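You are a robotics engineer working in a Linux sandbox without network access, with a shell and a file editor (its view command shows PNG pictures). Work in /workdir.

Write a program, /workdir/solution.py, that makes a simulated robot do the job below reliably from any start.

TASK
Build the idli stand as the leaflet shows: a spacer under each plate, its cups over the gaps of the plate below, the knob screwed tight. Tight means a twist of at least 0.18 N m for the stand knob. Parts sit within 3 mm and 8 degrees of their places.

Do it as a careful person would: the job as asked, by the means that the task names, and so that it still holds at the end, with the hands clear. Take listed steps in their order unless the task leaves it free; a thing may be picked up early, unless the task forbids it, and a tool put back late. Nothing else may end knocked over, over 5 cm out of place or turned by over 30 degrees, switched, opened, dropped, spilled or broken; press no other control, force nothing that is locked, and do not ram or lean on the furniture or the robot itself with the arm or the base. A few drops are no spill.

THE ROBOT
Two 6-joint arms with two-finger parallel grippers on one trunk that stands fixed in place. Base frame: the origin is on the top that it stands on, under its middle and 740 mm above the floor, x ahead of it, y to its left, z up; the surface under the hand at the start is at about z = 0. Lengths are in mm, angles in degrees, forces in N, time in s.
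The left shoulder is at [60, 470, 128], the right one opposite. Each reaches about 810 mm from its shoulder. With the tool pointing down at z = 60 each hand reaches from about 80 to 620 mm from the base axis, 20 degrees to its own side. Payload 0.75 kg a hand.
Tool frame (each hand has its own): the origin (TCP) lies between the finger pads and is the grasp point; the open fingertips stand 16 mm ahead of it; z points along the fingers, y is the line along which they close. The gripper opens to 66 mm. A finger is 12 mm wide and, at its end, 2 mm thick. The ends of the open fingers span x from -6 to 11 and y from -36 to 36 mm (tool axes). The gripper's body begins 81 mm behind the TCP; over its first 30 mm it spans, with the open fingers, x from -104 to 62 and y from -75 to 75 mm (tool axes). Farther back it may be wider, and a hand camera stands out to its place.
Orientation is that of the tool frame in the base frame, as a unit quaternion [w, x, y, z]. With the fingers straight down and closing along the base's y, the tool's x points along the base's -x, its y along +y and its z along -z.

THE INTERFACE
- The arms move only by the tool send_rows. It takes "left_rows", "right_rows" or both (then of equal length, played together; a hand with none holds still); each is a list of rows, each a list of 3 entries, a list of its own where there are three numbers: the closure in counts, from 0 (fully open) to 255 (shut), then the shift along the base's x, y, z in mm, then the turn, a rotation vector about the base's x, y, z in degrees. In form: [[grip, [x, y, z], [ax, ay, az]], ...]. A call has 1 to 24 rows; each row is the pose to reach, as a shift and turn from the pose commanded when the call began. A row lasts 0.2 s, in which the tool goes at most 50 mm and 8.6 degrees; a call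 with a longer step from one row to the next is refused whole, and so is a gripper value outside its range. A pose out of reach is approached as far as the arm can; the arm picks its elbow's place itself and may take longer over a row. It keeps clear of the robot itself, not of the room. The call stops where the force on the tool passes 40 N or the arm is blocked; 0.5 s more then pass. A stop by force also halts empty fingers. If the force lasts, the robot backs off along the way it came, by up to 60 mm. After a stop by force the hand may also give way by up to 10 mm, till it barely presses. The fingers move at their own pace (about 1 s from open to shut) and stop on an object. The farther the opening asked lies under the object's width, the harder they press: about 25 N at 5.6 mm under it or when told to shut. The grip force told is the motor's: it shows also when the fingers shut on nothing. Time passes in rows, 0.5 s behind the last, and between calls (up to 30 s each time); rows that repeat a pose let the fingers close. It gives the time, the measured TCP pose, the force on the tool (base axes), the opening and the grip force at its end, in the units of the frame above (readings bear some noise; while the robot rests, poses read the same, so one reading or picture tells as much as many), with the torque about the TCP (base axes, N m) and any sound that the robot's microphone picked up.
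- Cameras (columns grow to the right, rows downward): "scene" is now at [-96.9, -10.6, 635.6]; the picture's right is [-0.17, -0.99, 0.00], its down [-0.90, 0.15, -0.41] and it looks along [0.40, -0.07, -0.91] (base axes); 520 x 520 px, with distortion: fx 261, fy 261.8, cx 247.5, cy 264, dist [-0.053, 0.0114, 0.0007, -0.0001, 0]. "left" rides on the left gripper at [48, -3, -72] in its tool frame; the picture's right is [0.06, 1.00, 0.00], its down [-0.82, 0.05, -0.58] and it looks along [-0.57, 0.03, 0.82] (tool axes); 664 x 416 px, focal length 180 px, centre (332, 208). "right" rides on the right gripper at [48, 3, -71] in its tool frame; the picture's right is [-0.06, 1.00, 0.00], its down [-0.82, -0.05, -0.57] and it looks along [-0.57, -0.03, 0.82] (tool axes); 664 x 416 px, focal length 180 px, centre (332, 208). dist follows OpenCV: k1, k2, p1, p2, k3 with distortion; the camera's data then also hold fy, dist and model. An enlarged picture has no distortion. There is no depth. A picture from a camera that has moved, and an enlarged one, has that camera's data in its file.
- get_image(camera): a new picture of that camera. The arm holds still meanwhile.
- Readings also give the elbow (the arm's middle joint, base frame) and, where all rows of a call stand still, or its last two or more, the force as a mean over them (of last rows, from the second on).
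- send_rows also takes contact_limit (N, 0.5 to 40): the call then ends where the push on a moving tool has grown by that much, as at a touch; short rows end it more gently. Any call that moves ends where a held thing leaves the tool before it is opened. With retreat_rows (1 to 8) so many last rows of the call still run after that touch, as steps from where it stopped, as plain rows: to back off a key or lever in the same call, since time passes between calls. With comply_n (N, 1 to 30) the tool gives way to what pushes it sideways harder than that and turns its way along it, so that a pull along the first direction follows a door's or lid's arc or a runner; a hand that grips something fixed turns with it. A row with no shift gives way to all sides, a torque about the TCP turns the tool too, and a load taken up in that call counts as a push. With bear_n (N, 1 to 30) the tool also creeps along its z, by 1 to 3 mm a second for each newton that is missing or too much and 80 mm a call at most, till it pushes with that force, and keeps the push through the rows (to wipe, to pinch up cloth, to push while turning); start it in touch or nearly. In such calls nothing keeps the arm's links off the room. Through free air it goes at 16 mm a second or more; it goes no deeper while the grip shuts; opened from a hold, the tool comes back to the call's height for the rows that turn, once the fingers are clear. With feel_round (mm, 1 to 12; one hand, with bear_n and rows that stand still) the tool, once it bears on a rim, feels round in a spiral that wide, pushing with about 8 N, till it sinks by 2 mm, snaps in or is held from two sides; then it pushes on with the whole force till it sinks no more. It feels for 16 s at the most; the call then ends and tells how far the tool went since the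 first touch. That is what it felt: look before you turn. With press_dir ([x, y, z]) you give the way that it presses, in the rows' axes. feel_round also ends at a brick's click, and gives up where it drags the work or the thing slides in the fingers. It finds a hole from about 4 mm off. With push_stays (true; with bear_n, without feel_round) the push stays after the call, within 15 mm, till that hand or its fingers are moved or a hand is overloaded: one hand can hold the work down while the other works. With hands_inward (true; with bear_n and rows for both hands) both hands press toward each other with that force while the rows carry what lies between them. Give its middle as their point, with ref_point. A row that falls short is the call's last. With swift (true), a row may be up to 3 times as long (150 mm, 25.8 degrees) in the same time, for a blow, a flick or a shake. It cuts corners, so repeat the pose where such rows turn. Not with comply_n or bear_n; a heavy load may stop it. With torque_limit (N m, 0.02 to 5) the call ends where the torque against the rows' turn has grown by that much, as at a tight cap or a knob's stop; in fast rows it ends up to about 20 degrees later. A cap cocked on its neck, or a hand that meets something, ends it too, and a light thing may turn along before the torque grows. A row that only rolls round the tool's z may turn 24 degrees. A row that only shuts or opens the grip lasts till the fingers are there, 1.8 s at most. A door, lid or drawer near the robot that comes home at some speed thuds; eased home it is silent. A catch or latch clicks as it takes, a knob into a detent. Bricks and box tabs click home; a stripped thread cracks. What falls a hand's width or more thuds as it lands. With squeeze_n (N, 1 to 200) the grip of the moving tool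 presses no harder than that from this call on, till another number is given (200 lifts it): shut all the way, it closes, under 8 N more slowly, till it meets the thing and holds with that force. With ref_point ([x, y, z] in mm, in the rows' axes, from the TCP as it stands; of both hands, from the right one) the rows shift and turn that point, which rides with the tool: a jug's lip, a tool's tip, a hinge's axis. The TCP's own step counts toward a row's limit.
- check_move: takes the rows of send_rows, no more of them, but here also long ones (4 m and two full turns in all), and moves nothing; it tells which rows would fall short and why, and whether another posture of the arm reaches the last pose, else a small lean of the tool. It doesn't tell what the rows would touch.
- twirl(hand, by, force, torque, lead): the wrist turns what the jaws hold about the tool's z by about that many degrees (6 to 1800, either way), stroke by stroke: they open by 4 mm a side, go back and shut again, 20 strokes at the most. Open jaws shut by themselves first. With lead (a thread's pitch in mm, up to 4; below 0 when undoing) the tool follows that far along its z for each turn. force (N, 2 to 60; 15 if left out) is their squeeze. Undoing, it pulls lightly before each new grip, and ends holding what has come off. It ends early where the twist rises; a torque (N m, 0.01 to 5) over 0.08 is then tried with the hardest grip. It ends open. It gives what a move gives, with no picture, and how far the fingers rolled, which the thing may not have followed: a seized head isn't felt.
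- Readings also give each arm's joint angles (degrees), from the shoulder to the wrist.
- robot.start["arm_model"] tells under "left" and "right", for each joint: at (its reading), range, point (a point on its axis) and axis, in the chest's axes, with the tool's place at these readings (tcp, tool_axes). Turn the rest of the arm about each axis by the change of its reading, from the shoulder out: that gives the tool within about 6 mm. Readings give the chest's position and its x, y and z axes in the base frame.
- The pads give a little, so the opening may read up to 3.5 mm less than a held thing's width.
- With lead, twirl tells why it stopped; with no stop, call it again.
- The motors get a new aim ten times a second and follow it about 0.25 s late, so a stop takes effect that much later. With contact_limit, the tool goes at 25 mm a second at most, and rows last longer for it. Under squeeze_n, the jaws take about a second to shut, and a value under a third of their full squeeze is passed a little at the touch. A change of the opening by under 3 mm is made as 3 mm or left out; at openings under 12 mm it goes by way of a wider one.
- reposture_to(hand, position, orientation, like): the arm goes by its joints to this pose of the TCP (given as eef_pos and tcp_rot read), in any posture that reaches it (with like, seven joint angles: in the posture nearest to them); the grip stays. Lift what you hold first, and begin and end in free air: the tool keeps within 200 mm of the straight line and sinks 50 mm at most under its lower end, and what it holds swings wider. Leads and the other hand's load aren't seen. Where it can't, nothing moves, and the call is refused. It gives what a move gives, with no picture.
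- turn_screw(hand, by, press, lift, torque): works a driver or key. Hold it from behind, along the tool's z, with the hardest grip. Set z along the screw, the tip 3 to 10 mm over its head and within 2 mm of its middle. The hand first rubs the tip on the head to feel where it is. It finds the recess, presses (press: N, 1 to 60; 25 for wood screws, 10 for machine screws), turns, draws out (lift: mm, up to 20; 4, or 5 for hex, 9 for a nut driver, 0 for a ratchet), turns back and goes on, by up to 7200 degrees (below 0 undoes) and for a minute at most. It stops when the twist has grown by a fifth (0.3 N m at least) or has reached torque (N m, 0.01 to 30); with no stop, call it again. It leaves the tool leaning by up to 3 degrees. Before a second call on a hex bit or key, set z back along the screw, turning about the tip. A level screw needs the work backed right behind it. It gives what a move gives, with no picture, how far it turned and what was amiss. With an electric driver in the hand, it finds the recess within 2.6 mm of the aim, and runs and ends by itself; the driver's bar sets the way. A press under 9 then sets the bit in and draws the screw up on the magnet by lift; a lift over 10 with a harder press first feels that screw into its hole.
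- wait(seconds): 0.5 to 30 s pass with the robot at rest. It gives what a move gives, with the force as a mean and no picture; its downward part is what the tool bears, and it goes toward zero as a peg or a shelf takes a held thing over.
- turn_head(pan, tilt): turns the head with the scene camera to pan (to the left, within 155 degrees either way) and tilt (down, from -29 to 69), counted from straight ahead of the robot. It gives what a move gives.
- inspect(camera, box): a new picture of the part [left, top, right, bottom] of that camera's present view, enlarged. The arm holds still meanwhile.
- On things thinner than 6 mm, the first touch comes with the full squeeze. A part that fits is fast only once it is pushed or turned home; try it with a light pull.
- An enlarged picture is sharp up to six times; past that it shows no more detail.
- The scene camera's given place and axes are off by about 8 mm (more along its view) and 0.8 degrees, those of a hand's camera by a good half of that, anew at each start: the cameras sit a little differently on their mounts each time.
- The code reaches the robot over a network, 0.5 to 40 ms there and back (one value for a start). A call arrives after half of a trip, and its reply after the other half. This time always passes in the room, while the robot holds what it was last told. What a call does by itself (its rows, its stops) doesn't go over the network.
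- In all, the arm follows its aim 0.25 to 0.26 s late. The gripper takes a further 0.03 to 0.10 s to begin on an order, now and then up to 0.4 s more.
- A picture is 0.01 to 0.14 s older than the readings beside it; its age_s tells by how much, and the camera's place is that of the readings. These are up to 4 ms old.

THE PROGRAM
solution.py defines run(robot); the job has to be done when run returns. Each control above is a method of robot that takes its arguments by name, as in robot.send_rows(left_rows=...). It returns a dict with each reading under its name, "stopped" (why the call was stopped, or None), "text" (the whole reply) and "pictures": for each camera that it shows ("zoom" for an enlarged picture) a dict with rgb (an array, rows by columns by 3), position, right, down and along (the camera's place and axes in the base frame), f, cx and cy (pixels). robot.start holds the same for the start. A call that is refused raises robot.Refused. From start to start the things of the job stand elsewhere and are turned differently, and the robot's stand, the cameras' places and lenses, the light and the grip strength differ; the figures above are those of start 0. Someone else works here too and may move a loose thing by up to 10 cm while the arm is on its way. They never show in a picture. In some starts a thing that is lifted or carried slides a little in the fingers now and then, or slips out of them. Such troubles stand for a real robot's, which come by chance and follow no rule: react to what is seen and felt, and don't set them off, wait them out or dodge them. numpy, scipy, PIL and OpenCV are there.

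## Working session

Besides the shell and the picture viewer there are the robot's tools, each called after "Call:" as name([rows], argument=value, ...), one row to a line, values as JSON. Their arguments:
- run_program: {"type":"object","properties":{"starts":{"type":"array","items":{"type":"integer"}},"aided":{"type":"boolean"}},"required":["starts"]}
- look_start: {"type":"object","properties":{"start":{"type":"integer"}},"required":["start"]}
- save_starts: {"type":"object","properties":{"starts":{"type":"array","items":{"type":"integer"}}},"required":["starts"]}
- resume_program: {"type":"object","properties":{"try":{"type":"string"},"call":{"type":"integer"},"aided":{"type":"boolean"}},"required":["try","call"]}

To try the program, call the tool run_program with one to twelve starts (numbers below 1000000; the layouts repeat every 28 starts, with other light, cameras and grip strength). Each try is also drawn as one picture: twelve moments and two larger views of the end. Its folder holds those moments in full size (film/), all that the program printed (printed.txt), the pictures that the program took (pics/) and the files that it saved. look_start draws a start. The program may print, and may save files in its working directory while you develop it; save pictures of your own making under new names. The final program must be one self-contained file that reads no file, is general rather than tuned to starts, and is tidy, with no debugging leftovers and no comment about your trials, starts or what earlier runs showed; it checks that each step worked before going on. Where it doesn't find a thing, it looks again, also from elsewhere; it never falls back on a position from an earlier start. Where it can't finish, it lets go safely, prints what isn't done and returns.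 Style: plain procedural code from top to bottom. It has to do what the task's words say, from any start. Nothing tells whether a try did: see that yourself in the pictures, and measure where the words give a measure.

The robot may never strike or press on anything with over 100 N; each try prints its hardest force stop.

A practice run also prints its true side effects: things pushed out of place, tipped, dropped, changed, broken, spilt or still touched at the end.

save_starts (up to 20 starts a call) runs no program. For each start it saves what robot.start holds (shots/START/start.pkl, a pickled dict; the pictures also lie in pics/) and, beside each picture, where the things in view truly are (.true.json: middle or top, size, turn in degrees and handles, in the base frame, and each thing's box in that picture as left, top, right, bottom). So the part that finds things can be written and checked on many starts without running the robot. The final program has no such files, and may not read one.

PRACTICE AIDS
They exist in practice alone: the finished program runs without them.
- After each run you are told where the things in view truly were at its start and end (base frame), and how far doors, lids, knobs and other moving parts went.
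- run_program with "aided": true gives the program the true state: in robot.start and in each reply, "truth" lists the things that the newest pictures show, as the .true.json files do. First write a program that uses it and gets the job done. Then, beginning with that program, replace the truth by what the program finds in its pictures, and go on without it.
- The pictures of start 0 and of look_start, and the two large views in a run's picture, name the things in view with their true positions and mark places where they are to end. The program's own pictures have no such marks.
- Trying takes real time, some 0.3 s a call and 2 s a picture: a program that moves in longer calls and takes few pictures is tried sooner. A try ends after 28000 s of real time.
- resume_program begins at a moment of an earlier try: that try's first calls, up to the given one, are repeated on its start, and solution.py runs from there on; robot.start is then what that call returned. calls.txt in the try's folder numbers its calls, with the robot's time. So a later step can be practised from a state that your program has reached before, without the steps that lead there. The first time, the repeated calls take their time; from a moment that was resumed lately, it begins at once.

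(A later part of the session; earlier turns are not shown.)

```bash
cd /workdir && cat dev/p9_job.py
```

```text
# ---------------------------------------------------------------- screwing the knob

STROKE = 155.0              # the wrist rolls from so far back to so far ahead
DOWN_FORCES = (15, 20, 10, 24)      # too little lets the stand turn on the table, too much lets the fingers slip
TIGHT, TIGHT_ENOUGH = 0.27, 0.22    # N m beyond what the wrist and the running thread take


def grip_knob(job, arm):
    """Centre the open fingers on the rod and shut them on the knob."""
    tip = tip_from_hand(job, arm, 12, 16)
    place = tip[:3, 3] - ROD_TOP * UP
    print("  axis", (place - job["stand"][:3, 3]).round(1), wrap(yaw_of(tip) - yaw_of(top_plate(job)), 90).round(1), "tcp", (tool_pose(arm)[:3, 3] - place).round(1))  #dbg
    job["stand"] = upright(place, yaw_of(tip) - 3 * 45)
    target = screwing_pose(arm, place, yaw_of(tool_pose(arm) @ frame(about_y(180))))
    if tool_pose(arm)[2, 3] > target[2, 3] + 10:
        move(arm, at_height(target, tool_pose(arm)[2, 3]), shifted(target, 6 * UP), speed=60)
    settle(arm, target, 0.8, 2.0)
    set_grip(arm, SHUT)
    if abs(arm["width"] - GRIP_WIDTHS["knob"]) > 4:
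        raise Trouble("the fingers missed the knob")


def spin_knob(arm, idle_twists):
    """One brisk stroke, which notes the twist of the running thread; True where the knob got snug."""
    while arm["joints"][5] < STROKE - 2:
        stopped = roll(arm, min(STROKE - arm["joints"][5], 170), 9, torque_limit=0.1)
        print("  roll", arm["joints"][5].round(), arm["twist"], arm["push"], stopped and stopped[:70])  #dbg
        if stopped or arm["twist"] > np.median(idle_twists) + 0.08:
            return True
        idle_twists.append(arm["twist"])
    return False


def tighten_knob(arm, idle):
    """Turn in small steps till the knob is tight or the twist stops growing; gives the twist reached."""
    twists, levels = [0.0, 0.0], [0.0]
    while levels[-1] < TIGHT and (len(levels) < 8 or max(levels[-4:]) > max(levels[:-4]) + 0.015):
        roll(arm, 3, 3)
        twists.append(arm["twist"] - idle)
        levels.append(np.mean(twists[-3:]))
        print("  step", arm["joints"][5].round(), arm["twist"], arm["push"], round(idle, 2))  #dbg
    print("  twist", round(max(levels), 3), len(levels) - 1)  #dbg
    return max(levels)


def screw_knob(job):
    """Run the knob down in strokes and tighten it, bearing down so that the stand doesn't turn along."""
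    arm = min(job["arms"], key=lambda arm: strain(arm, screwing_pose(arm, job["stand"][:3, 3]), 1.5))
    over = shifted(screwing_pose(arm, job["stand"][:3, 3]), 35 * UP)
    if not np.isfinite(strain(arm, over, 1.5)):
        raise Trouble("neither hand reaches the knob from straight above")
    snug, idle_twists, twists = knob_is_down(job), [0.06], []
    arm["grip"] = OPEN
    travel(arm, over, over[2, 3])
    for _ in range(20):
        roll(arm, (-30 if snug else -STROKE) - arm["joints"][5], 22)
        grip_knob(job, arm)
        press(arm, DOWN_FORCES[len(twists)])
        print("  press", arm["push"], arm["width"], arm["time"])  #dbg
        if snug:
            twist = tighten_knob(arm, np.median(idle_twists))
            snug = twist > 0.08
            if snug:
                twists.append(twist)
        else:
            snug = spin_knob(arm, idle_twists)
        press(arm, 3)
        set_grip(arm, grip_for(54))
        if max(twists, default=0) > TIGHT or len(twists) == len(DOWN_FORCES):
            break
    let_go(arm)
    park(arm)
    find_stand(job, 3)
    if max(twists, default=0) < TIGHT_ENOUGH or not knob_is_down(job):
        raise Trouble("the knob isn't tight on its seat")
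    job["knob"] = "tight"


# ---------------------------------------------------------------- the job

ROUNDS = 12                 # fresh starts after trouble, at the most
STEPS = 20                  # in one round, at the most


def loose(job, kind):
    """The loose things of a kind, those next to the stand first."""
    return sorted((thing for thing in job["things"] if thing["kind"] == kind),
                  key=lambda thing: distance(thing["pose"][:3, 3], rod_tip(job)))


def shift_base(job, plan):
    """Lift the base by its rod and set it down where the hands have room to work."""
    arm, shift = plan["arm"], plan["shift"]
    print("shift", arm["hand"], plan["lean"], round(plan["course"]), shift.round(), round(plan["cost"], 1))  #dbg
    take(job, plan)
    set_down(arm, shifted(arm["load"]["home"], shift))
    job["stand"] = shifted(job["stand"], shift)
    park(arm)
    find_stand(job, job["plates"])


def relay(job, plan):
    """Move a part to where it can be taken to the rod."""
    arm, kind = plan["arm"], plan["thing"]["kind"]
    print("relay", kind, arm["hand"], plan["lean"], round(plan["course"]), round(plan["end course"]), plan["goal"], round(plan["cost"], 1))  #dbg
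    forget(job, plan["thing"])
    take(job, plan)
    look_at_load(arm)
    pose = upright(plan["goal"], end_yaw(plan))
    set_down(arm, pose)
    job["things"].append({"kind": kind, "pose": pose, "tilt": 0})
    park(arm)


def drag_plate(job, plan):
    """Pull a plate to where a hand can grip it."""
    arm, (start, end) = plan["arm"], plan["way"]
    print("shift drag", arm["hand"], plan["lean"], round(plan["course"]), start[:3, 3].round(), end[:3, 3].round(), round(plan["cost"], 1))  #dbg
    arm["grip"] = SHUT
    travel(arm, shifted(start, 40 * UP))
    move(arm, shifted(start, 14 * UP), speed=50)
    move(arm, start, end, shifted(end, 25 * UP), speed=50, touching=True)
    let_go(arm)
    park(arm)
    survey(job)


def right_part(job, plan):
    """Turn a fallen spacer or knob toward upright, or lay it where that can be done."""
    arm, thing, kind = plan["arm"], plan["thing"], plan["thing"]["kind"]
    print("right", kind, arm["hand"], plan["lean"], round(plan["course"]), plan["tilt"], plan["end tilt"], plan["spot"][:2, 3], round(yaw_of(plan["spot"])), round(plan["cost"], 1))  #dbg

    def grasp():
        return pinching(kind, thing["pose"][:3, 3], plan["course"], plan["lean"], plan["tilt"], plan["along"])

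    if all(examine(job, arm, thing, shifted(grasp(), rise * UP)) for rise in (FIRST_LOOK, 35)):
        home = upright(thing["pose"][:3, 3], plan["course"]) @ resting(kind, plan["tilt"])
        pick_up(arm, grasp(), "knob's neck" if thing["tilt"] == 180 else kind, home)
        set_down(arm, plan["spot"] @ resting(kind, plan["end tilt"]))
        thing.update(pose=plan["spot"], tilt=0)
    park(arm)


def stands_upright(job, plan):
    """Whether the plan's thing is a plate, or else a spacer or knob that is seen not to have fallen over."""
    arm, thing = plan["arm"], plan["thing"]
    if thing["kind"] == "plate":
        return True
    grasp = gripping(thing["kind"], thing["pose"][:3, 3], plan["course"], plan["lean"])
    return examine(job, arm, thing, shifted(grasp, FIRST_LOOK * UP))


def add_part(job, plan):
    """Put the next spacer or plate, or the knob, on the rod and see that it sits there."""
    arm, kind = plan["arm"], plan["thing"]["kind"]
    print(kind, arm["hand"], plan["lean"], round(plan["course"]), round(plan["end course"]), round(plan["cost"], 1), "t", arm["time"], "call", job["robot"].count)  #dbg
    forget(job, plan["thing"])
    take(job, plan)
    if kind == "plate":
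        look_at_load(arm)
        find_stand(job, job["plates"])
        yaw = end_yaw(plan) + wrap(yaw_of(top_plate(job)) + 45 - end_yaw(plan), 90)
    else:
        yaw = end_yaw(plan)
    slide_home(job, arm, feed_onto_rod(job, arm, yaw), yaw)
    park(arm)
    before = progress(job)
    check_stand(job, job["plates"] + (kind == "plate"))
    if progress(job) == before:
        raise Trouble(f"the {kind} doesn't show on the stand")


def straighten_plate(job):
    """Lift the top plate a little on the rod and turn it so that its cups lie over the gaps."""
    thing, askew = {"kind": "plate", "pose": top_plate(job)}, job["askew"]
    place, columns = thing["pose"][:3, 3], obstacles(job, stand=False)
    plan = easiest_grip(job, thing, columns, [(place, 0), (place, -askew)])
    if not plan:
        raise Trouble("neither hand can turn the top plate")
    print("straighten", round(askew, 1), plan["arm"]["hand"], plan["lean"], round(plan["course"]), round(plan["cost"], 1))  #dbg
    arm = plan["arm"]
    take(job, plan, 6)
    look_at_load(arm)
    target = arm["load"]["home"] @ frame(about_z(-askew)) @ inverse(arm["load"]["held"])
    move(arm, shifted(target, 6 * UP), target, speed=40, touching=True)
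    let_go(arm)
    park(arm)
    check_stand(job, job["plates"])


def progress(job):
    return job["plates"], job["spacers"], job["knob"]


def check_stand(job, *counts):
    """See where the stand is and what is on it."""
    before = job["stand"]
    find_stand(job, *counts)
    if job["plates"] == 3:
        job["knob"] = "loose" if knob_gap(job) is None else "on"
    elif job["spacers"] == job["plates"] and spacer_shows(job):
        job["spacers"] += 1
    if job["plates"] and job["knob"] == "loose" and distance(before[:3, 3], job["stand"][:3, 3]) < 8:
        askew = wrap(job["askew"] + yaw_of(job["stand"]) - yaw_of(before), 90)
        job["askew"] = askew if abs(askew) > 3 else 0.0
        print("  askew", round(askew, 1))  #dbg


def clear_away(job, thing):
    """Take a fallen part to a free spot, if there is one and a hand can get at it; gives whether that was done."""
    plan = thing and plan_rescue(job, thing)
    if plan:
        rescue(job, plan)
    return bool(plan)


def tidy_up(job):
    """After trouble: see what is on the stand, and clear away what has fallen on or against other things."""
    if job["plates"] < 3:
        survey(job)
        clear_away(job, caught_plate(job))
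    check_stand(job, *range(job["plates"], job["spacers"] + 1))
    survey(job)
    if clear_away(job, stray_part(job)):
        check_stand(job, job["plates"])


def take_stock(job):
    """Find everything, at the start and after any trouble."""
    for arm in job["arms"]:
        park(arm)
    if "stand" in job:
        tidy_up(job)
    else:
        set_scene_camera(job)
        survey(job)
    for arm in job["arms"]:
        if len(arm["sightings"]) < 2:
            learn_arm(job, arm)
    look_elsewhere(job)


def make_way(job, things):
    """None of these parts can be taken as things stand: move one of them, or what is in the way."""
    for thing in things:
        middle = shifted(thing["pose"], SIZES[thing["kind"]][0] * UP)
        if thing["tilt"] and clear_away(job, dict(thing, pose=middle)):
            return None
    plan = plan_shift(job, things)
    if plan:
        return shift_base(job, plan)
    for thing in things:
        plan = thing["kind"] == "plate" and plan_drag(job, thing)
        if plan:
            return drag_plate(job, plan)
    raise Trouble(f"no {things[0]['kind']} is within reach")


def uncover(job, kind):
    """No part of this kind shows anywhere: move the base aside, once, as one may have rolled under it."""
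    plan = not job["uncovered"] and plan_shift(job, (), (180, 210))
    if not plan:
        raise Trouble(f"no {kind} was found")
    shift_base(job, plan)
    job["uncovered"] = True
    take_stock(job)


def next_step(job):
    """Do the leaflet's next step, or what it takes to make that step possible."""
    if job["askew"]:
        return straighten_plate(job)
    if job["knob"] == "on":
        return screw_knob(job)
    awkward = min(screwing_strain(arm, job["stand"][:3, 3]) for arm in job["arms"])
    plan = plan_shift(job) if awkward > (3 if job["plates"] else 1) else None
    if plan:
        return shift_base(job, plan)
    kind = "knob" if job["plates"] == 3 else "plate" if job["spacers"] > job["plates"] else "spacer"
    for planner, act in ((plan_feed, add_part), (plan_relay, relay)):
        for thing in loose(job, kind):
            plan = plan_righting(job, thing) if thing["tilt"] else planner(job, thing)
            if plan and thing["tilt"]:
                return right_part(job, plan)
            if plan:
                return act(job, plan) if stands_upright(job, plan) else park(plan["arm"])
    return make_way(job, loose(job, kind)) if loose(job, kind) else uncover(job, kind)


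def free_hands(job):
    """Put back what a hand holds, and open the fingers."""
    for arm in job["arms"]:
        try:
            if holds(arm):
                move(arm, at_height(tool_pose(arm), 245), speed=100, touching=True)
                set_down(arm, arm["load"]["home"])
            elif arm["grip"] == SHUT:
                let_go(arm)
        except (Trouble, job["robot"].Refused) as trouble:
            print(f"While letting go: {trouble}")


def run(robot):
    robot = Counted(robot)  #dbg
    job = {"robot": robot, "arms": [make_arm(robot, hand) for hand in ("left", "right")],
           "plates": 0, "spacers": 0, "knob": "loose", "askew": 0.0,
           "things": [], "empty places": [], "uncovered": False}
    job = HOOK(job)  #dbg
    for _ in range(ROUNDS):
        try:
            take_stock(job)
            for _ in range(STEPS):
                checkpoint(job, f"c{robot.count}")  #dbg
                next_step(job)
                if job["knob"] == "tight":
                    print("The stand is built and its knob is tight.")
                    return
        except (Trouble, robot.Refused, ValueError) as trouble:
            print(f"Trouble: {trouble}")
            if isinstance(trouble, ValueError): import traceback; print("Trouble", traceback.format_exc())  #dbg
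            free_hands(job)
            checkpoint(job, f"t{robot.count}")  #dbg
    print(f"Not done: {job['spacers']} of 3 spacers and {job['plates']} of 3 plates are on, "
          f"and the knob is {'not tight' if job['knob'] == 'on' else 'not on'}.")
```

```bash
cd /workdir && cat dev/p8_handle.py
```

```text
# ---------------------------------------------------------------- handling the parts

FINDERS = {"spacer": find_spacer, "knob": find_knob}
GRIP_WIDTHS = {"plate": 2 * HUB_RADIUS, "spacer": 2 * SPACER_RADIUS, "knob": 2 * KNOB_RADIUS,
               "knob's neck": 2 * KNOB_NECK_RADIUS, "base": 2 * ROD_RADIUS}
UNDERSIDES = {"plate": HUB_BOTTOM, "spacer": 0.0, "knob": 0.0}
FED = 5.3                   # a part that sinks so far below the rod's tip is on the rod


def viewpoint(job, arm, place, away, lean, swivel):
    """A pose that points the tool at place, as near as may be to this lean and swivel."""
    columns = obstacles(job)
    options = []
    for its_lean in LEANS:
        for course in courses(arm, place):
            pose = tool_at(place, course, its_lean) @ frame(position=-away * UP)
            cost = cost_of(job, arm, pose, columns, 0)
            wish = ((its_lean - lean) / 15) ** 2 + ((course - bearing(arm, place) - swivel) / 40) ** 2
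            options.append((3 * cost + wish, pose))
    cost, pose = min(options, key=lambda option: option[0])
    return pose if np.isfinite(cost) else None


def learn_arm(job, arm):
    """Look at plates from several poses to learn where the hand truly goes."""
    find_mount(arm)
    plates = sorted((thing["pose"] for thing in job["things"] if thing["kind"] == "plate"),
                    key=lambda pose: distance(pose[:3, 3], arm["shoulder"]))
    own = [pose for pose in plates if pose[1, 3] * arm["side"] > 0] or plates[:1]
    tour = [(own[0], 230, 0, 0), (job["stand"], 230, 15, 0), (own[-1], 130, 22, 45), (own[0], 120, -15, -45),
            (job["stand"], 240, 25, -30), (own[0], 200, 10, 30)]
    for plate, away, lean, swivel in tour:
        pose = viewpoint(job, arm, plate[:3, 3], away, lean, swivel)
        if pose is None or len(arm["sightings"]) >= 4:
            continue
        travel(arm, pose, 235)
        if arm["sightings"]:
            fit = plate_from_hand(arm, plate, spread=24, lean=3)
        else:
            fit = plate_from_hand(arm, plate, spread=50, lean=6, yaw_spread=16, depth=0.12)
        if not fit or fit["holes"] < 6:
            continue
        now = plate_from_scene(job, plate, spread=6, yaw_spread=4, depth=0)
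        if now and distance(now["place"][:3, 3], plate[:3, 3]) < 3:
            calibrate(arm, fit["pose"], levelled(plate))
    if len(arm["sightings"]) < 2:
        raise Trouble(f"the {arm['hand']} camera didn't find the plates")
    park(arm)


def look_from_above(job, arm, place):
    """The hand camera's view round a place, cut off at the fingertips; None where the hand can't get there."""
    pose = viewpoint(job, arm, place, 250, 0, 0)
    if pose is None:
        return None
    travel(arm, pose, 235)
    view = hand_view(arm, place, 200)
    fingers = project(view, apply(inverse(arm["mount"]), FINGER_POINTS))
    return dict(view, rgb=view["rgb"][:int(fingers[:, 1].min())])


def behind_stand(job):
    """The place on the table that the stand hides from the scene camera."""
    stand = job["stand"][:3, 3] * [1, 1, 0]
    return stand + 140 * unit(stand - job["eye"][:3, 3] * [1, 1, 0])


def look_elsewhere(job):
    """Look for missing things with the hands' cameras: behind the stand, then all over the table."""
    def confirm(kind, guess):
        fit = resting_from_hand(arm, kind, guess) if kind in TILTS else plate_from_hand(arm, guess, yaw_spread=44)
        return fit and fit["place"]

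    behind = behind_stand(job)
    for arm in sorted(job["arms"], key=lambda arm: distance(arm["shoulder"], behind)):
        own_side = [np.array([x, y * arm["side"], 0]) for x, y in ((430, 300), (260, 130), (110, 220))]
        for place in [behind] + own_side:
            view = look_from_above(job, arm, place) if any(missing(job, kind) > 0 for kind in SIZES) else None
            if view:
                keep(find_knob, view, np.eye(4), {}, None)  #dbg
                spot_things(job, table_map([view]), view["pose"][:3, 3], confirm)
                print("elsewhere", arm["hand"], place.round(), [(t["kind"][0], t["pose"][:2, 3].round().tolist()) for t in job["things"]])  #dbg
        park(arm)


def part_from_hand(arm, kind, guess, spread, drops=(0,), **plate_search):
    """The pose of a part near guess, or lower by one of the drops, as the hand's camera shows it; or None."""
    if kind in FINDERS:
        view = hand_view(arm, apply(guess, SIZES[kind][1] / 2 * UP), 1.5 * SIZES[kind][0] + spread)
        finder, search = FINDERS[kind], {"spread": spread}
    else:
        view = hand_view(arm, guess[:3, 3], PLATE_RADIUS + spread)
        finder, search = find_plate, dict(plate_search, spread=spread)
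    best, pose = 0, None
    for drop in drops:
        fit = sight(finder, view, shifted(guess, -drop * UP), **search)
        if fit and fit["score"] > 1.08 * best:
            best, pose = fit["score"], fit["place"]
    if pose is not None and kind in FINDERS:
        return frame(align(guess[:3, 2], pose[:3, 2]) @ guess[:3, :3], pose[:3, 3])
    return pose


def holds(arm):
    """Whether the fingers' opening fits the part that they are to hold."""
    load = arm["load"]
    if load and load["kind"] == "stray":
        return arm["width"] > 10
    return bool(load) and -6 < arm["width"] - GRIP_WIDTHS[load["kind"]] < 3


def load_pose(arm):
    return tool_pose(arm) @ arm["load"]["held"]


def look_at_load(arm):
    """Measure how the held part sits between the fingers; gives by how much that has changed."""
    load = arm["load"]
    if not holds(arm):
        raise Trouble(f"the {load['kind']} has left the fingers")
    for spread, yaw_spread, lean in ((5, 12, 0), (14, 32, 6), (14, 32, 12)):
        pose = part_from_hand(arm, load["kind"], load_pose(arm), spread, drops=(0, 5, 10),
                              yaw_spread=yaw_spread, lean=lean)
        if pose is not None:
            change = difference(pose, load_pose(arm))
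            load["held"] = inverse(tool_pose(arm)) @ pose
            print("  held", load["kind"], arm["width"], change.round(2))  #dbg
            return change
    raise Trouble(f"the {load['kind']} doesn't show between the fingers")


def examine(job, arm, thing, tool):
    """Look from a pose of the tool how a spacer or the knob rests; gives whether that is as was thought."""
    kind, before, tilt = thing["kind"], thing["pose"], thing["tilt"]
    arm["grip"] = OPEN
    travel(arm, tool)
    fit = resting_from_hand(arm, kind, before)
    if not fit:
        forget(job, thing)
        job["empty places"].append(before[:3, 3])
        raise Trouble(f"the {kind} isn't where it was seen")
    thing.update(pose=fit["place"], tilt=fit["tilt"])
    turned = wrap(yaw_of(fit["place"]) - yaw_of(before), 180 if kind == "spacer" else 360)
    print("  examined", kind, fit["tilt"], (fit["place"][:3, 3] - before[:3, 3]).round(1), round(turned))  #dbg
    return fit["tilt"] == tilt and abs(turned) < 13


def pick_up(arm, grasp, kind, home, lift=25):
    """Come down to the grasp, shut the fingers on the part that rests at home, and lift it."""
    move(arm, shifted(grasp, 7 * UP), speed=60)
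    print("  above", miss(arm, grasp).round(1))  #dbg
    if miss(arm, grasp)[2] < -14:
        raise Trouble(f"something holds the hand off the {kind}")
    settle(arm, grasp, 1.0 if kind == "knob" else 1.6, 1.0)
    arm["load"] = {"kind": kind, "home": home, "held": inverse(tool_pose(arm)) @ home}
    set_grip(arm, SHUT)
    if not holds(arm):
        raise Trouble(f"the fingers missed the {kind}")
    move(arm, shifted(tool_pose(arm), lift * UP), speed=60)


def take(job, plan, lift=25):
    """Pick up the plan's thing, after two looks at it on the way down."""
    arm, thing, kind = plan["arm"], plan["thing"], plan["thing"]["kind"]
    place = thing["pose"][:3, 3] * ([1, 1, 0] if kind in FINDERS else 1)
    stack = inverse(thing["pose"]) @ top_plate(job) if kind == "base" else np.eye(4)
    arm["grip"] = OPEN
    for rise, spread in ((FIRST_LOOK, 16), (24, 7)):
        travel(arm, shifted(gripping(kind, place, plan["course"], plan["lean"]), rise * UP))
        pose = part_from_hand(arm, kind, upright(place, yaw_of(thing["pose"])) @ stack, spread)
        if pose is None:
            raise Trouble(f"the {kind} isn't where it was seen")
        thing["pose"] = pose = pose @ inverse(stack)
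        print("  saw", kind, (pose[:3, 3] - place).round(2), round(tilt_of(pose), 2))  #dbg
        eye = (tool_pose(arm) @ arm["mount"])[:3, 3]
        height = np.clip(pose[2, 3], -3, 3) / 2 if kind in FINDERS else pose[2, 3]
        place = on_level(eye, pose[:3, 3], height)
    grasp = gripping(kind, place, plan["course"], plan["lean"])
    pick_up(arm, grasp, kind, upright(place, yaw_of(thing["pose"])), lift)


def let_go(arm):
    """Open the fingers and rise straight up."""
    set_grip(arm, grip_for(arm["width"] + 24))
    arm["load"] = None
    pose = tool_pose(arm)
    move(arm, shifted(pose, 20 * UP), at_height(pose, max(pose[2, 3] + 25, 205)), speed=120)


def set_down(arm, place):
    """Put the held part on the table at a pose."""
    target = place @ inverse(arm["load"]["held"])
    travel(arm, shifted(target, 12 * UP))
    move(arm, shifted(target, -1.5 * UP), speed=25, touching=True)
    let_go(arm)


def end_yaw(plan):
    """The held part's yaw when the tool has the plan's last course."""
    load = plan["arm"]["load"]
    return yaw_of(gripping(load["kind"], [0, 0, 0], plan["end course"], plan["lean"]) @ load["held"])


def tip_from_hand(job, arm, spread, yaw_spread):
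    """The rod's tip by the hand's camera, turned as the top plate is, which may hang askew on the rod."""
    fit = plate_from_hand(arm, top_plate(job), spread=spread, yaw_spread=yaw_spread, depth=0.03)
    if not fit:
        raise Trouble("the stand isn't where it was seen")
    top = fit["place"] if tilt_of(fit["place"]) < 1.5 else levelled(fit["place"])
    print("  rod", (apply(top, (ROD_TOP - job["plates"] * STOREY) * UP) - rod_tip(job)).round(2), round(tilt_of(fit["place"]), 2), fit["holes"], round(fit["score"], 2))  #dbg
    return top @ frame(position=(ROD_TOP - job["plates"] * STOREY) * UP)


def tip_for(job, arm):
    """The rod's tip, measured in the same frame as the held part."""
    if arm["load"]["kind"] == "plate":
        fit = plate_from_scene(job, load_pose(arm), spread=8, yaw_spread=4, depth=0.03)
        if not fit:
            return rod_tip(job)
        print("  scene-arm", difference(fit["place"], load_pose(arm)).round(2), fit["holes"], round(fit["score"], 2))  #dbg
        return rod_tip(job) + load_pose(arm)[:3, 3] - fit["place"][:3, 3]
    return tip_from_hand(job, arm, 10, 8)[:3, 3]


def tool_over(arm, tip, yaw, gap):
    """The tool's pose that has the held part's underside gap mm over the rod's tip."""
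    load = arm["load"]
    return upright(tip + (gap - UNDERSIDES[load["kind"]]) * UP, yaw) @ inverse(load["held"])


def feed_onto_rod(job, arm, yaw):
    """Bring the held part's bore over the rod and feed it on; gives the place of the rod's tip."""
    hover = tool_over(arm, rod_tip(job), yaw, 20)
    if not np.isfinite(strain(arm, hover, 3.0)):
        raise Trouble(f"the rod is out of the {arm['hand']} hand's reach")
    move(arm, at_height(tool_pose(arm), max(205, hover[2, 3])))
    travel(arm, hover)
    print("  hover", miss(arm, hover).round(1))  #dbg
    for attempt in range(7):
        look_at_load(arm)
        tip = tip_for(job, arm) + (1.5 * heading(137 * attempt) if attempt > 1 else 0)
        if not np.isfinite(strain(arm, tool_over(arm, tip, yaw, 11), 1.0)):
            break
        move(arm, tool_over(arm, tip, yaw, 11), speed=40)
        settle(arm, tool_over(arm, tip, yaw, 5), 1.0, 2.5)
        for depth in (9, 15):
            move(arm, tool_over(arm, tip, yaw, -depth), speed=20, touching=True)
            sunk = miss(arm, tool_over(arm, tip, yaw, 0))[2]
            print("  fed", depth, miss(arm, tool_over(arm, tip, yaw, 0)).round(2))  #dbg
            if not 1.5 < sunk < FED + 1:
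                break
        if sunk > FED:
            change = np.zeros(6) if arm["load"]["kind"] == "knob" else look_at_load(arm)
            if sunk - change[2] > FED - 1 and np.hypot(*change[3:5]) < 5:
                return tip
        move(arm, shifted(tool_pose(arm), 22 * UP), speed=40, touching=True)
    raise Trouble(f"the {arm['load']['kind']} doesn't go onto the rod")


def slide_home(job, arm, tip, yaw):
    """Lower the held part along the rod, as far as the gripper's body lets it, and let go."""
    load = arm["load"]
    seat = job["plates"] * STOREY + HUB_TOP + (SPACER_HEIGHT if load["kind"] == "plate" else 0)
    room = 72 + np.linalg.norm(load["held"][:3, 3]) - UNDERSIDES[load["kind"]]
    end = tool_over(arm, tip, yaw, -min(ROD_TOP - seat - 1.5, room))
    move(arm, end, speed=45, touching=True)
    print("  down", miss(arm, end).round(2))  #dbg
    let_go(arm)
```

```bash
cd /workdir && cat dev/p6_look.py
```

```text
# ---------------------------------------------------------------- looking

def zoom(robot, camera, lens, pose, centre, radius):
    """An enlarged view of the ball round centre, for a camera at pose."""
    local = apply(inverse(pose), centre)
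    flat = local[:2] / max(local[2], 1)
    square = min(flat @ flat, 3.0)
    k1, k2 = lens.get("dist", (0, 0))[:2]
    middle = np.array([lens["cx"], lens["cy"]]) + lens["f"] * flat * (1 + k1 * square + k2 * square ** 2)
    size = np.array(lens["rgb"].shape[1::-1])
    half = lens["f"] * radius / max(local[2], 1) * np.sqrt(1 + flat ** 2)
    span = size * np.clip((2 * half / size).max(), 1 / 6, 1)
    corner = np.clip(middle - span / 2, 0, size - span)
    reply = robot.inspect(camera=camera, box=[int(round(v)) for v in (*corner, *(corner + span))])
    view = make_view(reply["pictures"]["zoom"])
    view["pose"] = pose
    return view


def scene_view(job, centre, radius):
    return zoom(job["robot"], "scene", job["lens"], job["eye"], centre, radius)


def hand_view(arm, centre, radius):
    return zoom(arm["robot"], arm["hand"], arm["lens"], tool_pose(arm) @ arm["mount"], centre, radius)


def sight(finder, view, guess, **search):
    """Fit a thing in a view; the fit's "place" is its pose in the room."""
    fit = finder(view, inverse(view["pose"]) @ guess, **search)
    keep(finder, view, guess, search, fit)  #dbg
    if fit:
        fit["place"] = view["pose"] @ fit["pose"]
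    return fit


def tilt_of(pose):
    return angle_between(pose[:3, 2], UP)


def levelled(pose):
    return upright(pose[:3, 3], yaw_of(pose))


def find_mount(arm):
    """Tell the hand camera's place on the tool from the open fingertips."""
    for radius in (42, 60, 100):
        view = hand_view(arm, apply(tool_pose(arm), [3, 0, 10]), radius)
        fit = find_fingers(view, inverse(arm["mount"]))
        if fit:
            arm["mount"] = arm["first mount"] = inverse(fit["pose"])
            return
    raise Trouble(f"the {arm['hand']} camera doesn't show the fingers")


def calibrate(arm, plate_seen, plate):
    """Add a sighting of a plate that stands at a known pose, and fit the arm's errors anew."""
    arm["sightings"].append((arm["joints"], plate_seen, plate))

    def adopt(errors):
        arm["offsets"], arm["shift"] = errors[:6], errors[6:9]
        arm["mount"] = frame(turn(errors[9:])) @ arm["first mount"]

    def misfit(errors):
        adopt(errors)
        misses = [difference(pose_at(arm, joints) @ arm["mount"] @ seen, known) / np.repeat([1.0, 0.3], 3)
                  for joints, seen, known in arm["sightings"]]
        return np.r_[np.ravel(misses), errors / [2, 2, 2, 4, 4, 5, 10, 10, 3, 0.5, 0.5, 0.5]]

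    arm["errors"] = least_squares(misfit, arm.get("errors", np.zeros(12)), loss="soft_l1", f_scale=2).x
    adopt(arm["errors"])
    print("  calib", arm["hand"], arm["errors"].round(1), (misfit(arm["errors"])[:-12].reshape(-1, 6) * np.repeat([1.0, 0.3], 3))[-1].round(2))  #dbg


def plate_from_scene(job, guess, **search):
    spread = search.get("spread", 12)
    return sight(find_plate, scene_view(job, guess[:3, 3], PLATE_RADIUS + 4 + spread), guess, **search)


def plate_from_hand(arm, guess, **search):
    spread = search.get("spread", 12)
    return sight(find_plate, hand_view(arm, guess[:3, 3], PLATE_RADIUS + spread), guess, **search)


def resting_from_hand(arm, kind, guess):
    view = hand_view(arm, guess[:3, 3] + RIMS[kind][-1][1] / 2 * UP, 40 if kind == "spacer" else 50)
    return sight(find_resting, view, guess, kind=kind, spread=20)


def scene_map(job):
    return table_map([scene_view(job, [x, y, 0], 195) for x in (130, 470) for y in (-340, 0, 340)])


def shadow_of(eye, place, radius):
    """The map's cells that a level disc hides from a camera at eye."""
    stretch = (eye[2] - PLATE_REST) / max(eye[2] - place[2], 20)
    return np.linalg.norm(MAP_POINTS - (eye + stretch * (place - eye)), axis=-1) < radius * stretch


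def top_plate(job):
    """Pose of the plate that lies uppermost on the stand."""
    return job["stand"] @ upright(job["plates"] * STOREY * UP, 45 * job["plates"])


def rod_tip(job):
    return job["stand"][:3, 3] + ROD_TOP * UP


def four_plates(job):
    """The poses of the base's plate and the loose ones, or None where not all of them show."""
    places = []
    for place in rims_on_map(scene_map(job)):
        fit = plate_from_scene(job, upright(place), spread=24, yaw_spread=44)
        if fit and fit["holes"] >= 7 and all(distance(fit["place"][:3, 3], p[:3, 3]) > 100 for p in places):
            places.append(fit["place"])
        if len(places) == 4:
            return places
    return None


def set_scene_camera(job):
    """Level the scene camera by the plates, and tell the base from the loose ones by its height."""
    for pan, tilt in ((0, 63), (0, 55), (8, 68), (-8, 60)):
        job["robot"].turn_head(pan=pan, tilt=tilt)
        job["lens"] = job["robot"].get_image(camera="scene")["pictures"]["scene"]
        job["eye"] = make_view(job["lens"])["told"]
        places = four_plates(job)
        if places:
            break
    else:
        raise Trouble("the base and the three plates weren't found")
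    eye, normal = job["eye"][:3, 3], unit(sum(place[:3, 2] for place in places))
    level = frame(align(normal, UP), eye) @ frame(position=-eye)
    places = sorted((level @ place for place in places), key=lambda place: place[2, 3])
    lift = (PLATE_REST - np.mean([place[2, 3] for place in places[:3]])) * UP
    job["eye"] = shifted(level @ job["eye"], lift)
    job["stand"] = levelled(shifted(places[3], lift))
    print("level", [(shifted(p, lift)[:3, 3].round(1).tolist(), round(tilt_of(p), 2)) for p in places])  #dbg


def stand_guesses(job, plates):
    """Where the top of the stand may be with so many plates on it: as last seen, else wherever a rim shows."""
    top = upright(job["stand"][:3, 3] + plates * STOREY * UP, yaw_of(job["stand"]) + 45 * plates)
    yield top
    chart = table_map([scene_view(job, top[:3, 3], 230)], top[2, 3])
    for place in [place for place in rims_on_map(chart) if distance(place, top[:3, 3]) < 150][:2]:
        yield upright([place[0], place[1], top[2, 3]])


def find_stand(job, *counts):
    """Measure the stand anew; counts are the numbers of plates that may be on it, the likeliest first."""
    for guesses in zip(*(stand_guesses(job, count) for count in counts)):
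        for guess in guesses:
            fit = plate_from_scene(job, guess, yaw_spread=44, depth=0.03)
            if not fit or fit["holes"] < 3:
                continue
            top = fit["place"]
            storeys = (top[2, 3] - BASE_REST) / STOREY
            print("  stand", top[:3, 3].round(1), round(yaw_of(top) % 90, 1), round(tilt_of(top), 2), fit["holes"], round(fit["score"], 2))  #dbg
            if round(storeys) in counts and abs(storeys - round(storeys)) < 0.13 and tilt_of(top) < 6:
                job["plates"] = round(storeys)
                yaw = yaw_of(top) - 45 * job["plates"]
                job["stand"] = upright(top[:3, 3] - job["plates"] * STOREY * UP, yaw)
                return
    raise Trouble("the stand wasn't found upright")


def spacer_shows(job):
    """Whether the rod comes out of a spacer rather than out of the top plate's bare hub."""
    seat = shifted(top_plate(job), HUB_TOP * UP)
    view = scene_view(job, seat[:3, 3], 30)
    hub, spacer = (bore_contrast(view, inverse(view["pose"]) @ shifted(seat, rise * UP))
                   for rise in (0, SPACER_HEIGHT))
    keep(find_spacer, view, seat, {}, None)  #dbg
    print("  spacer shows", round(hub, 2), round(spacer, 2))  #dbg
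    return spacer > hub


def knob_gap(job):
    """How far the knob stands over its seat, or None where it isn't on the rod."""
    seat = shifted(job["stand"], KNOB_SEAT * UP)
    view = scene_view(job, apply(seat, 20 * UP), 40)
    pose = inverse(view["pose"]) @ seat
    gaps, sides = np.mgrid[-6:14:0.5, -2:3].reshape(2, -1, 1)
    shifts = gaps * pose[:3, 2] + sides * unit(np.cross(pose[:3, 3], pose[:3, 2]))
    contrasts = outline_contrast(view, pose, knob_edges(pose), shifts)
    keep(find_knob, view, seat, {"gap": 1}, None)  #dbg
    print("  knob gap", gaps[contrasts.argmax(), 0], contrasts.max().round(2))  #dbg
    return gaps[contrasts.argmax(), 0] if contrasts.max() > 0.25 else None


def knob_is_down(job):
    gap = knob_gap(job)
    return gap is not None and gap < 2


def missing(job, kind):
    """How many loose things of a kind are yet to be found."""
    wanted = {"plate": 3 - job["plates"], "spacer": 3 - job["spacers"], "knob": int(job["knob"] == "loose")}
    return wanted[kind] - sum(thing["kind"] == kind for thing in job["things"])


def forget(job, thing):
    job["things"] = [other for other in job["things"] if other is not thing]


def is_new(job, kind, place):
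    """Whether a thing of this kind is still wanted and none is known at this place."""
    apart = 100 if kind == "plate" else 22
    return missing(job, kind) > 0 and all(
        distance(place, thing["pose"][:3, 3]) > apart for thing in job["things"] if thing["kind"] == kind)


def spot_things(job, chart, eye, confirm):
    """Note the loose things on a map that was taken from eye; gives the cells that are hidden.

    confirm(kind, guess) looks closer and gives the thing's pose, or None where it isn't one.
    """
    top = top_plate(job)[:3, 3]
    hidden = BEYOND_REACH.copy()
    for height in np.arange(10, ROD_TOP + BASE_REST + 10, 5):
        hidden |= shadow_of(eye, [top[0], top[1], height], PLATE_RADIUS + 5 if height < top[2] + 6 else 12)

    def note(kind, place):
        pose = confirm(kind, upright(place)) if is_new(job, kind, place) else None
        if pose is not None and is_new(job, kind, pose[:3, 3]):
            job["things"].append({"kind": kind, "pose": pose, "tilt": 0})

    for place in rims_on_map(chart):
        if distance(place, top) > 120:
            note("plate", place)
    for thing in job["things"]:
        if thing["kind"] == "plate":
            hidden |= shadow_of(eye, thing["pose"][:3, 3], PLATE_RADIUS + 5)
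    for kind, place in specks_on_map(chart, hidden):
        height = SPACER_HEIGHT if kind == "spacer" else 0.65 * KNOB_HEIGHT
        note(kind, on_level(eye, place, height) - height * UP)
    return hidden


def survey(job):
    """Find the loose things and the leaflet with the scene camera."""
    def confirm(kind, guess):
        if kind == "plate":
            fit = plate_from_scene(job, guess, yaw_spread=44, depth=0.03)
            return fit and fit["place"]
        return guess if all(distance(guess[:3, 3], place) > 12 for place in job["empty places"]) else None

    chart, eye = scene_map(job), job["eye"][:3, 3]
    earlier, job["things"] = job["things"], []
    hidden = spot_things(job, chart, eye, confirm)
    for thing in earlier:
        place = thing["pose"][:3, 3]
        if thing["kind"] != "plate" and on_map(hidden, place) and is_new(job, thing["kind"], place):
            job["things"].append(thing)
    foot = leaflet_on_map(chart)
    if foot is not None and "leaflet" not in job:
        job["leaflet"] = on_level(eye, foot, 0)
    print("survey", [(t["kind"][0], t["pose"][:2, 3].round().tolist()) for t in job["things"]], job.get("leaflet", np.zeros((2, 3)))[:, :2].round().tolist())  #dbg
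```

```bash
cd /workdir && cat dev/p7_plan.py dev/debug.py dev/x16.py
```

```text
# ---------------------------------------------------------------- choosing how to reach

def both_sides(points):
    return np.array([[x, side * y, z] for x, y, z in points for side in (-1, 1)], float)


FINGER_POINTS = both_sides([(-5, 37, 16), (11, 37, 16), (-12, 48, -25), (20, 48, -25)])
BODY_POINTS = both_sides([(-18, 58, -55), (25, 58, -55), (66, 22, -58), (-104, 30, -81), (-70, 30, -81),
                          (62, 35, -81), (-35, 75, -81), (35, 75, -81), (0, 75, -81), (-104, 30, -135),
                          (75, 35, -135), (-35, 75, -115), (35, 75, -115), (-50, 40, -200), (50, 40, -200)])
HAND_POINTS = np.vstack([FINGER_POINTS, BODY_POINTS])
SIZES = {"plate": (PLATE_RADIUS, PLATE_REST + HUB_TOP), "spacer": (SPACER_RADIUS, SPACER_HEIGHT),
         "knob": (KNOB_RADIUS, KNOB_HEIGHT)}
LEANS = (0, 8, -8, 15, -15, 22, -22, 30, -30)
FULL_LEAN = 37              # with more, the gripper's body comes too near the table
ALL_LEANS = (*LEANS, FULL_LEAN, -FULL_LEAN)
PINCH = frame(position=[-(TIP_NEAR + TIP_FAR) / 2, 0, 4.5 - TIP_AHEAD])     # the tool about a point that it pinches
MIDDLE = (330, 0)           # of the table's part that both hands reach


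def obstacles(job, but=None, stand=True):
    """What stands on the table, as upright cylinders: x, y, radius, top."""
    columns = [(0, 0, 58, 60), (-15, 0, 50, 700)] + [(*arm["shoulder"][:2], 125, 90) for arm in job["arms"]]
    columns += [(*thing["pose"][:2, 3], *SIZES[thing["kind"]]) for thing in job["things"] if thing is not but]
    if stand:
        x, y, top = top_plate(job)[:3, 3]
        columns += [(x, y, PLATE_RADIUS, top + 3), (x, y, HUB_RADIUS, rod_tip(job)[2])]
    return np.array(columns, float)


def clearance(job, points, columns):
    """The least gap between the points and the columns or the leaflet."""
    beside = np.linalg.norm(points[:, None, :2] - columns[:, :2], axis=2) - columns[:, 2]
    gap = np.maximum(beside, points[:, 2:] - columns[:, 3]).min()
    if "leaflet" in job:
        left, right = job["leaflet"]
        along = unit(left - right)
        behind = (points - right) @ np.cross(along, UP)
        aside = abs((points - (left + right) / 2) @ along) - distance(left, right) / 2
        slope = np.radians(LEAFLET_LEAN)
        before = points[:, 2] * np.sin(slope) - behind * np.cos(slope)
        gap = min(gap, np.maximum.reduce([before, aside, points[:, 2] - LEAFLET_HEIGHT]).min())
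    return gap


def strain(arm, pose, leeway=0.0):
    """How awkward a pose is for the arm; infinite where it can't be reached."""
    waist, shoulder, elbow, _, wrist, _ = joints_for(arm, pose)
    inward = -arm["side"] * waist
    swivel = abs(wrap(yaw_of(pose @ frame(about_y(180))) - waist))
    beyond = max(inward - WAIST_LIMIT, -60 - inward, shoulder - 79, elbow - 160, (14 - elbow) / 8,
                 15 - wrist, (wrist - 123) / 2, (swivel - 86) / 20)
    if beyond > leeway:
        return np.inf
    return np.sum(np.maximum([(inward - 71) / 4, (40 - elbow) / 20, (wrist - 116) / 7, swivel / 80], 0) ** 2)


def cost_of(job, arm, pose, columns, rise):
    """How awkward it is to come down to a pose from rise mm above it."""
    cost = max(strain(arm, pose), strain(arm, shifted(pose, rise * UP)))
    if np.isfinite(cost):
        gap = min(clearance(job, apply(pose, HAND_POINTS), columns), apply(pose, BODY_POINTS)[:, 2].min())
        cost += (max(30 - gap, 0) / 10) ** 2 if gap > 5 else np.inf
    return cost


def grip_point(kind, lean):
    """The tool's pose in the frame of an upright part that it grips with this lean."""
    pose = tool_at([0, 0, 0], 0, lean)
    between = np.array([0 if kind == "knob" else (TIP_NEAR + TIP_FAR) / 2, 0, TIP_AHEAD - 6])
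    tips = apply(pose, np.array([[TIP_NEAR, 0, TIP_AHEAD], [TIP_FAR, 0, TIP_AHEAD]]) - between)
    lowest = {"plate": 2.0, "cup": -6.0, "spacer": 3.0, "knob": KNOB_NECK - 1, "base": ROD_TOP - 22}[kind]
    return shifted(pose, (lowest - tips[:, 2].min()) * UP - pose[:3, :3] @ between)


def gripping(kind, place, course, lean):
    return upright(place, course) @ grip_point(kind, lean)


def courses(arm, place):
    """The ways in which the hand may face at a place."""
    return bearing(arm, place) + np.arange(-90, 91, 10)


def easiest_grip(job, thing, columns, stops, leans=LEANS):
    """The easiest grip on a thing that is to pass these stops (place, turn), or None."""
    plans = [{"arm": arm, "lean": lean, "course": course, "thing": thing}
             for arm in job["arms"] for lean in leans for course in courses(arm, stops[0][0])]
    for plan in plans:
        poses = [gripping(thing["kind"], place, plan["course"] + angle, plan["lean"]) for place, angle in stops]
        costs = [cost_of(job, plan["arm"], pose, columns, 60) for pose in poses]
        plan["cost"] = (plan["lean"] / 18) ** 2 + sum(costs)
    best = min(plans, key=lambda plan: plan["cost"])
    return best if np.isfinite(best["cost"]) else None


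def plan_transfer(job, thing, goal, goal_yaw=None, onto_rod=True):
    """The easiest way to take a thing to goal: its cost, arm, lean and both courses."""
    kind, place = thing["kind"], thing["pose"][:3, 3]
    at_pick, at_goal = obstacles(job, thing), obstacles(job, thing, stand=not onto_rod)
    leans, height = (LEANS, CARRY_HEIGHT) if onto_rod else (ALL_LEANS, FIRST_LOOK)
    best = {"cost": np.inf}
    for arm in job["arms"]:
        for lean in leans:
            def cost(where, course, columns):
                pose = gripping(kind, where, course, lean)
                return cost_of(job, arm, pose, columns, max(height - where[2], 0))

            ends = [(cost(goal, course, at_goal), course) for course in courses(arm, goal)]
            if min(ends)[0] + (lean / 18) ** 2 >= best["cost"]:
                continue
            for course in courses(arm, place):
                pick = cost(place, course, at_pick) + (lean / 18) ** 2
                if pick >= best["cost"]:
                    continue
                if goal_yaw is not None:
                    turned = wrap(course + goal_yaw - yaw_of(thing["pose"]) - bearing(arm, goal), 90)
                    ends = [(cost(goal, end, at_goal), end) for end in bearing(arm, goal) + turned + [-90, 0, 90]]
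                if pick + min(ends)[0] < best["cost"]:
                    best = {"cost": pick + min(ends)[0], "arm": arm, "lean": lean, "course": course,
                            "end course": min(ends)[1], "thing": thing, "goal": goal}
    return best if np.isfinite(best["cost"]) else None


def plan_feed(job, thing):
    """The easiest way to take a thing to the rod; a plate's cups are to come over the gaps below."""
    yaw = yaw_of(top_plate(job)) + 45 if thing["kind"] == "plate" else None
    return plan_transfer(job, thing, rod_tip(job), yaw)


def room_at(job, place, radius, columns):
    """The gap round a thing of this radius that is put on the table at place."""
    return clearance(job, np.array([[place[0], place[1], 0.0]]), columns) - radius


def free_spots(job, thing):
    """Places on the table with room for a thing."""
    kind, columns = thing["kind"], obstacles(job, thing)
    height, margin, near, wide, step = (PLATE_REST, 12, 130, 390, 30) if kind == "plate" else (0, 50, 190, 320, 40)
    spots = [np.array([x, y, height], float) for x in range(near, 521, step) for y in range(-wide, wide + 1, step)]
    return [spot for spot in spots if room_at(job, spot, SIZES[kind][0], columns) > margin]


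def plan_relay(job, thing):
    """A way to take a thing to a free spot from which it can be taken to the rod, or None."""
    kind = thing["kind"]

    def awkward(spot):
        return sum(min(9, *(strain(arm, gripping(kind, spot, bearing(arm, spot), lean)) + lean / 30
                            for lean in (0, 15, 30))) for arm in job["arms"])

    for spot in sorted(free_spots(job, thing), key=awkward)[:25]:
        plan = plan_transfer(job, thing, spot, onto_rod=False)
        if plan:
            yaw = yaw_of(thing["pose"]) + plan["end course"] - plan["course"]
            others = [other for other in job["things"] if other is not thing]
            if plan_feed(dict(job, things=others), {"kind": kind, "pose": upright(spot, yaw)}):
                return plan
    return None


def plan_drag(job, thing):
    """A way to pull a plate nearer to the table's middle, with the shut fingers in one of its cups; or None."""
    place, columns = thing["pose"][:3, 3], obstacles(job, thing)
    spots = [place + 60 * heading(angle) for angle in range(0, 360, 15)]
    for spot in sorted(spots, key=lambda spot: distance(spot, MIDDLE))[:10]:
        cup = min(apply(thing["pose"], CUPS), key=lambda cup: distance(cup, spot))
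        stops = [(cup, 0), (spot + (CUP_CIRCLE + 20) * unit(spot - place), 0)]
        free = room_at(job, spot, PLATE_RADIUS, columns) > 8
        plan = free and easiest_grip(job, {"kind": "cup"}, columns, stops, ALL_LEANS)
        if plan:
            return dict(plan, way=[gripping("cup", stop, plan["course"], plan["lean"]) for stop, _ in stops])
    return None


def pinching(kind, place, course, lean, tilt, along):
    """The tool's pose that grips a tilted spacer or knob so far along its axis."""
    point = apply(upright(place, course) @ resting(kind, tilt), along * UP)
    return tool_at(point, course, lean) @ PINCH


def plan_righting(job, thing):
    """A way to stand a fallen part up: gripped with a lean to one side, put down with a lean to the other.

    Where the hand can't lean so far, the part is first laid as it is where the hand can.
    """
    kind, place, columns = thing["kind"], thing["pose"][:3, 3], obstacles(job, thing)
    headlong = thing["tilt"] == 180
    along = SPACER_HEIGHT / 2 if kind == "spacer" else KNOB_NECK / 2 if headlong else (KNOB_NECK + KNOB_RIM) / 2

    def cost(arm, where, course, lean, tilt):
        return cost_of(job, arm, pinching(kind, where, course, lean, tilt, along), columns, CARRY_HEIGHT)

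    picks = []
    for arm in job["arms"]:
        for course in yaw_of(thing["pose"]) + np.arange(0, 360, 10 if headlong else 180):
            ahead = 1 if abs(wrap(course - yaw_of(thing["pose"]))) < 90 else -1
            for side in (1, -1) if headlong or kind == "spacer" else (ahead,):
                for lean in (*LEANS, -side * FULL_LEAN):
                    spare = FULL_LEAN + side * lean
                    rights = spare == 0 or (spare < 8 and (kind, thing["tilt"]) != ("knob", 90))
                    price = cost(arm, place, course, lean, side * thing["tilt"])
                    price += spare / 7 if rights else 30 + (lean / 18) ** 2
                    picks.append((price, arm, course, lean, side, rights))
    for price, arm, course, lean, side, rights in sorted(picks, key=lambda pick: pick[0])[:6]:
        tilt = side * thing["tilt"]
        end_lean = side * FULL_LEAN if rights else lean
        stances = [(end_lean, tilt + lean - end_lean)] + ([] if rights else [(-side * FULL_LEAN, tilt)])
        ends = [(sum(cost(arm, spot, end, *stance) for stance in stances) + distance(spot, place) / 200, spot, end)
                for spot in free_spots(job, thing) for end in courses(arm, spot)[::2]]
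        end_price, spot, end = min(ends, key=lambda end: end[0], default=(np.inf, None, None))
        if np.isfinite(price + end_price):
            return {"cost": price + end_price, "arm": arm, "thing": thing, "course": course, "lean": lean,
                    "tilt": tilt, "along": along, "spot": upright(spot, end), "end tilt": stances[0][1]}
    return None


def screwing_pose(arm, stand, course=None):
    """The tool upright over the stand's rod, with the knob's head between the fingers."""
    place = stand + (KNOB_SEAT + KNOB_NECK + 1 + TIP_AHEAD) * UP
    return tool_at(place, bearing(arm, place) if course is None else course)


def screwing_strain(arm, stand):
    return strain(arm, screwing_pose(arm, stand))


def plan_shift(job, blocked=(), lengths=(10, 20, 30, 45, 60, 80, 100, 130, 160)):
    """A short way to bring the base where a hand can turn the knob and can fetch one of the blocked things."""
    rod = {"kind": "base", "pose": shifted(job["stand"], (10 if job["plates"] == 3 else 0) * UP)}
    place, columns = job["stand"][:3, 3], obstacles(job, stand=False)
    for length in lengths:
        options = []
        for shift in (length * heading(angle) for angle in range(0, 360, 20)):
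            gap = room_at(job, place + shift, PLATE_RADIUS, columns)
            awkward = min(screwing_strain(arm, place + shift) for arm in job["arms"])
            apart = max((distance(place + shift, thing["pose"][:3, 3]) for thing in blocked), default=0)
            if gap > 6 and awkward < 0.6:
                options.append((awkward + 5 / gap - apart / 30, shift))
        for _, shift in sorted(options, key=lambda option: option[0])[:3]:
            after = dict(job, stand=shifted(job["stand"], shift))
            feeds = [plan_feed(after, thing) for thing in blocked]
            if not blocked or any(feed and feed["cost"] < 8 for feed in feeds):
                plan = easiest_grip(job, rod, columns, [(rod["pose"][:3, 3] + step, 0) for step in (0, shift)])
                if plan:
                    return dict(plan, shift=shift)
    return None
import pickle, time
np.set_printoptions(suppress=True, linewidth=170)
KEPT = [0]
import builtins
def print(*a):
    with open("log.txt", "a") as f: builtins.print(*a, file=f)
    if str(a[0]).startswith(("Trouble", "The stand", "Not done", "While", "relay", "shift", "straighten", "right ", "STOPPED")): builtins.print(*[str(x)[:60 if str(a[0]).startswith(("STOPPED", "Trouble")) else 140] for x in a])
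def keep(finder, view, guess, search, fit):
    KEPT[0] += 1
    name = f"k{KEPT[0]:03d}_{finder.__name__[5:]}"
    pickle.dump(dict(view={k: (v.astype(np.uint8) if k == "rgb" else v) for k, v in view.items() if isinstance(k, str)}, guess=guess, search=search, fit=fit), open(name + ".pkl", "wb"))
    print("    ", name, fit and (round(fit["score"], 2), fit.get("holes")))
LOG = []
def checkpoint(job, name):
    strip = lambda d: {k: v for k, v in d.items() if k != "robot"}
    pickle.dump(dict(strip(job), arms=[strip(a) for a in job["arms"]]), open(name + ".job", "wb"))
    print("CHECKPOINT", name, "call", job["robot"].count)
def restore(robot, path):
    job = pickle.load(open(path, "rb")); job["robot"] = robot
    for a in job["arms"]: a["robot"] = robot
    return job
class Counted:
    def __init__(self, robot): self.robot = robot; self.count = 0; self.truth = None
    def __getattr__(self, name):
        thing = getattr(self.robot, name)
        if name in ("start", "Refused"): return thing
        def call(**k):
            self.count += 1
            reply = thing(**k)
            if reply.get("truth"): self.truth = [(t["name"][-5:], t["centre"] if "plate" not in t["name"] else t["centre"][2], t["yaw"], t["tilt"]) for t in reply["truth"] if "leaf" not in t["name"] and "spacer" not in t["name"]]
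            return reply
        return call
def HOOK(job): return job
def HOOK(job):
    rng = np.random.default_rng(int(job["robot"].start["left_eef_pos"][0] * 1000 + job["robot"].start["right_eef_pos"][0] * 10))
    for _ in range(3):
        try:
            take_stock(job); break
        except Trouble as t:
            print("Trouble", t); free_hands(job)
    try:
        # a plate next to the mast
        thing = min(loose(job, "plate"), key=lambda t: t["pose"][0, 3] + rng.uniform(0, 60))
        side = np.sign(thing["pose"][1, 3])
        for x in (8, 20, 35):
            plan = plan_transfer(job, thing, np.array([x, side * rng.uniform(215, 245), PLATE_REST]), onto_rod=False)
            if plan:
                relay(job, plan); survey(job); break
        thing = min(loose(job, "plate"), key=lambda t: t["pose"][0, 3]); place = thing["pose"][:3, 3]
        cup = max(apply(thing["pose"], CUPS), key=lambda c: c[0])
        stops = [(cup + [8, 0, 0], 0), (cup - [rng.uniform(25, 45), 0, 0], 0)]
        plan = easiest_grip(job, {"kind": "cup"}, obstacles(job, thing), stops, ALL_LEANS)
        if plan:
            drag_plate(job, dict(plan, way=[gripping("cup", s, plan["course"], plan["lean"]) for s, _ in stops]))
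        # a small part far away
        thing = loose(job, "spacer" if rng.random() < 0.6 else "knob")[-1]
        for _ in range(40):
            goal = np.array([rng.uniform(520, 620), rng.uniform(-150, 30), 0])
            t2 = dict(thing, pose=upright(goal))
            if room_at(job, goal, 16, obstacles(job, thing)) < 30 or plan_feed(dict(job, things=[t for t in job["things"] if t is not thing]), t2): continue
            plan = plan_transfer(job, thing, goal, onto_rod=False)
            if plan:
                relay(job, plan); break
        survey(job)
        print("shift set", [(t["kind"][0], t["pose"][:2, 3].round().tolist()) for t in job["things"] if t["pose"][0, 3] < 50 or t["pose"][0, 3] > 515])
    except Trouble as t:
        print("Trouble", t); free_hands(job)
    return job
```

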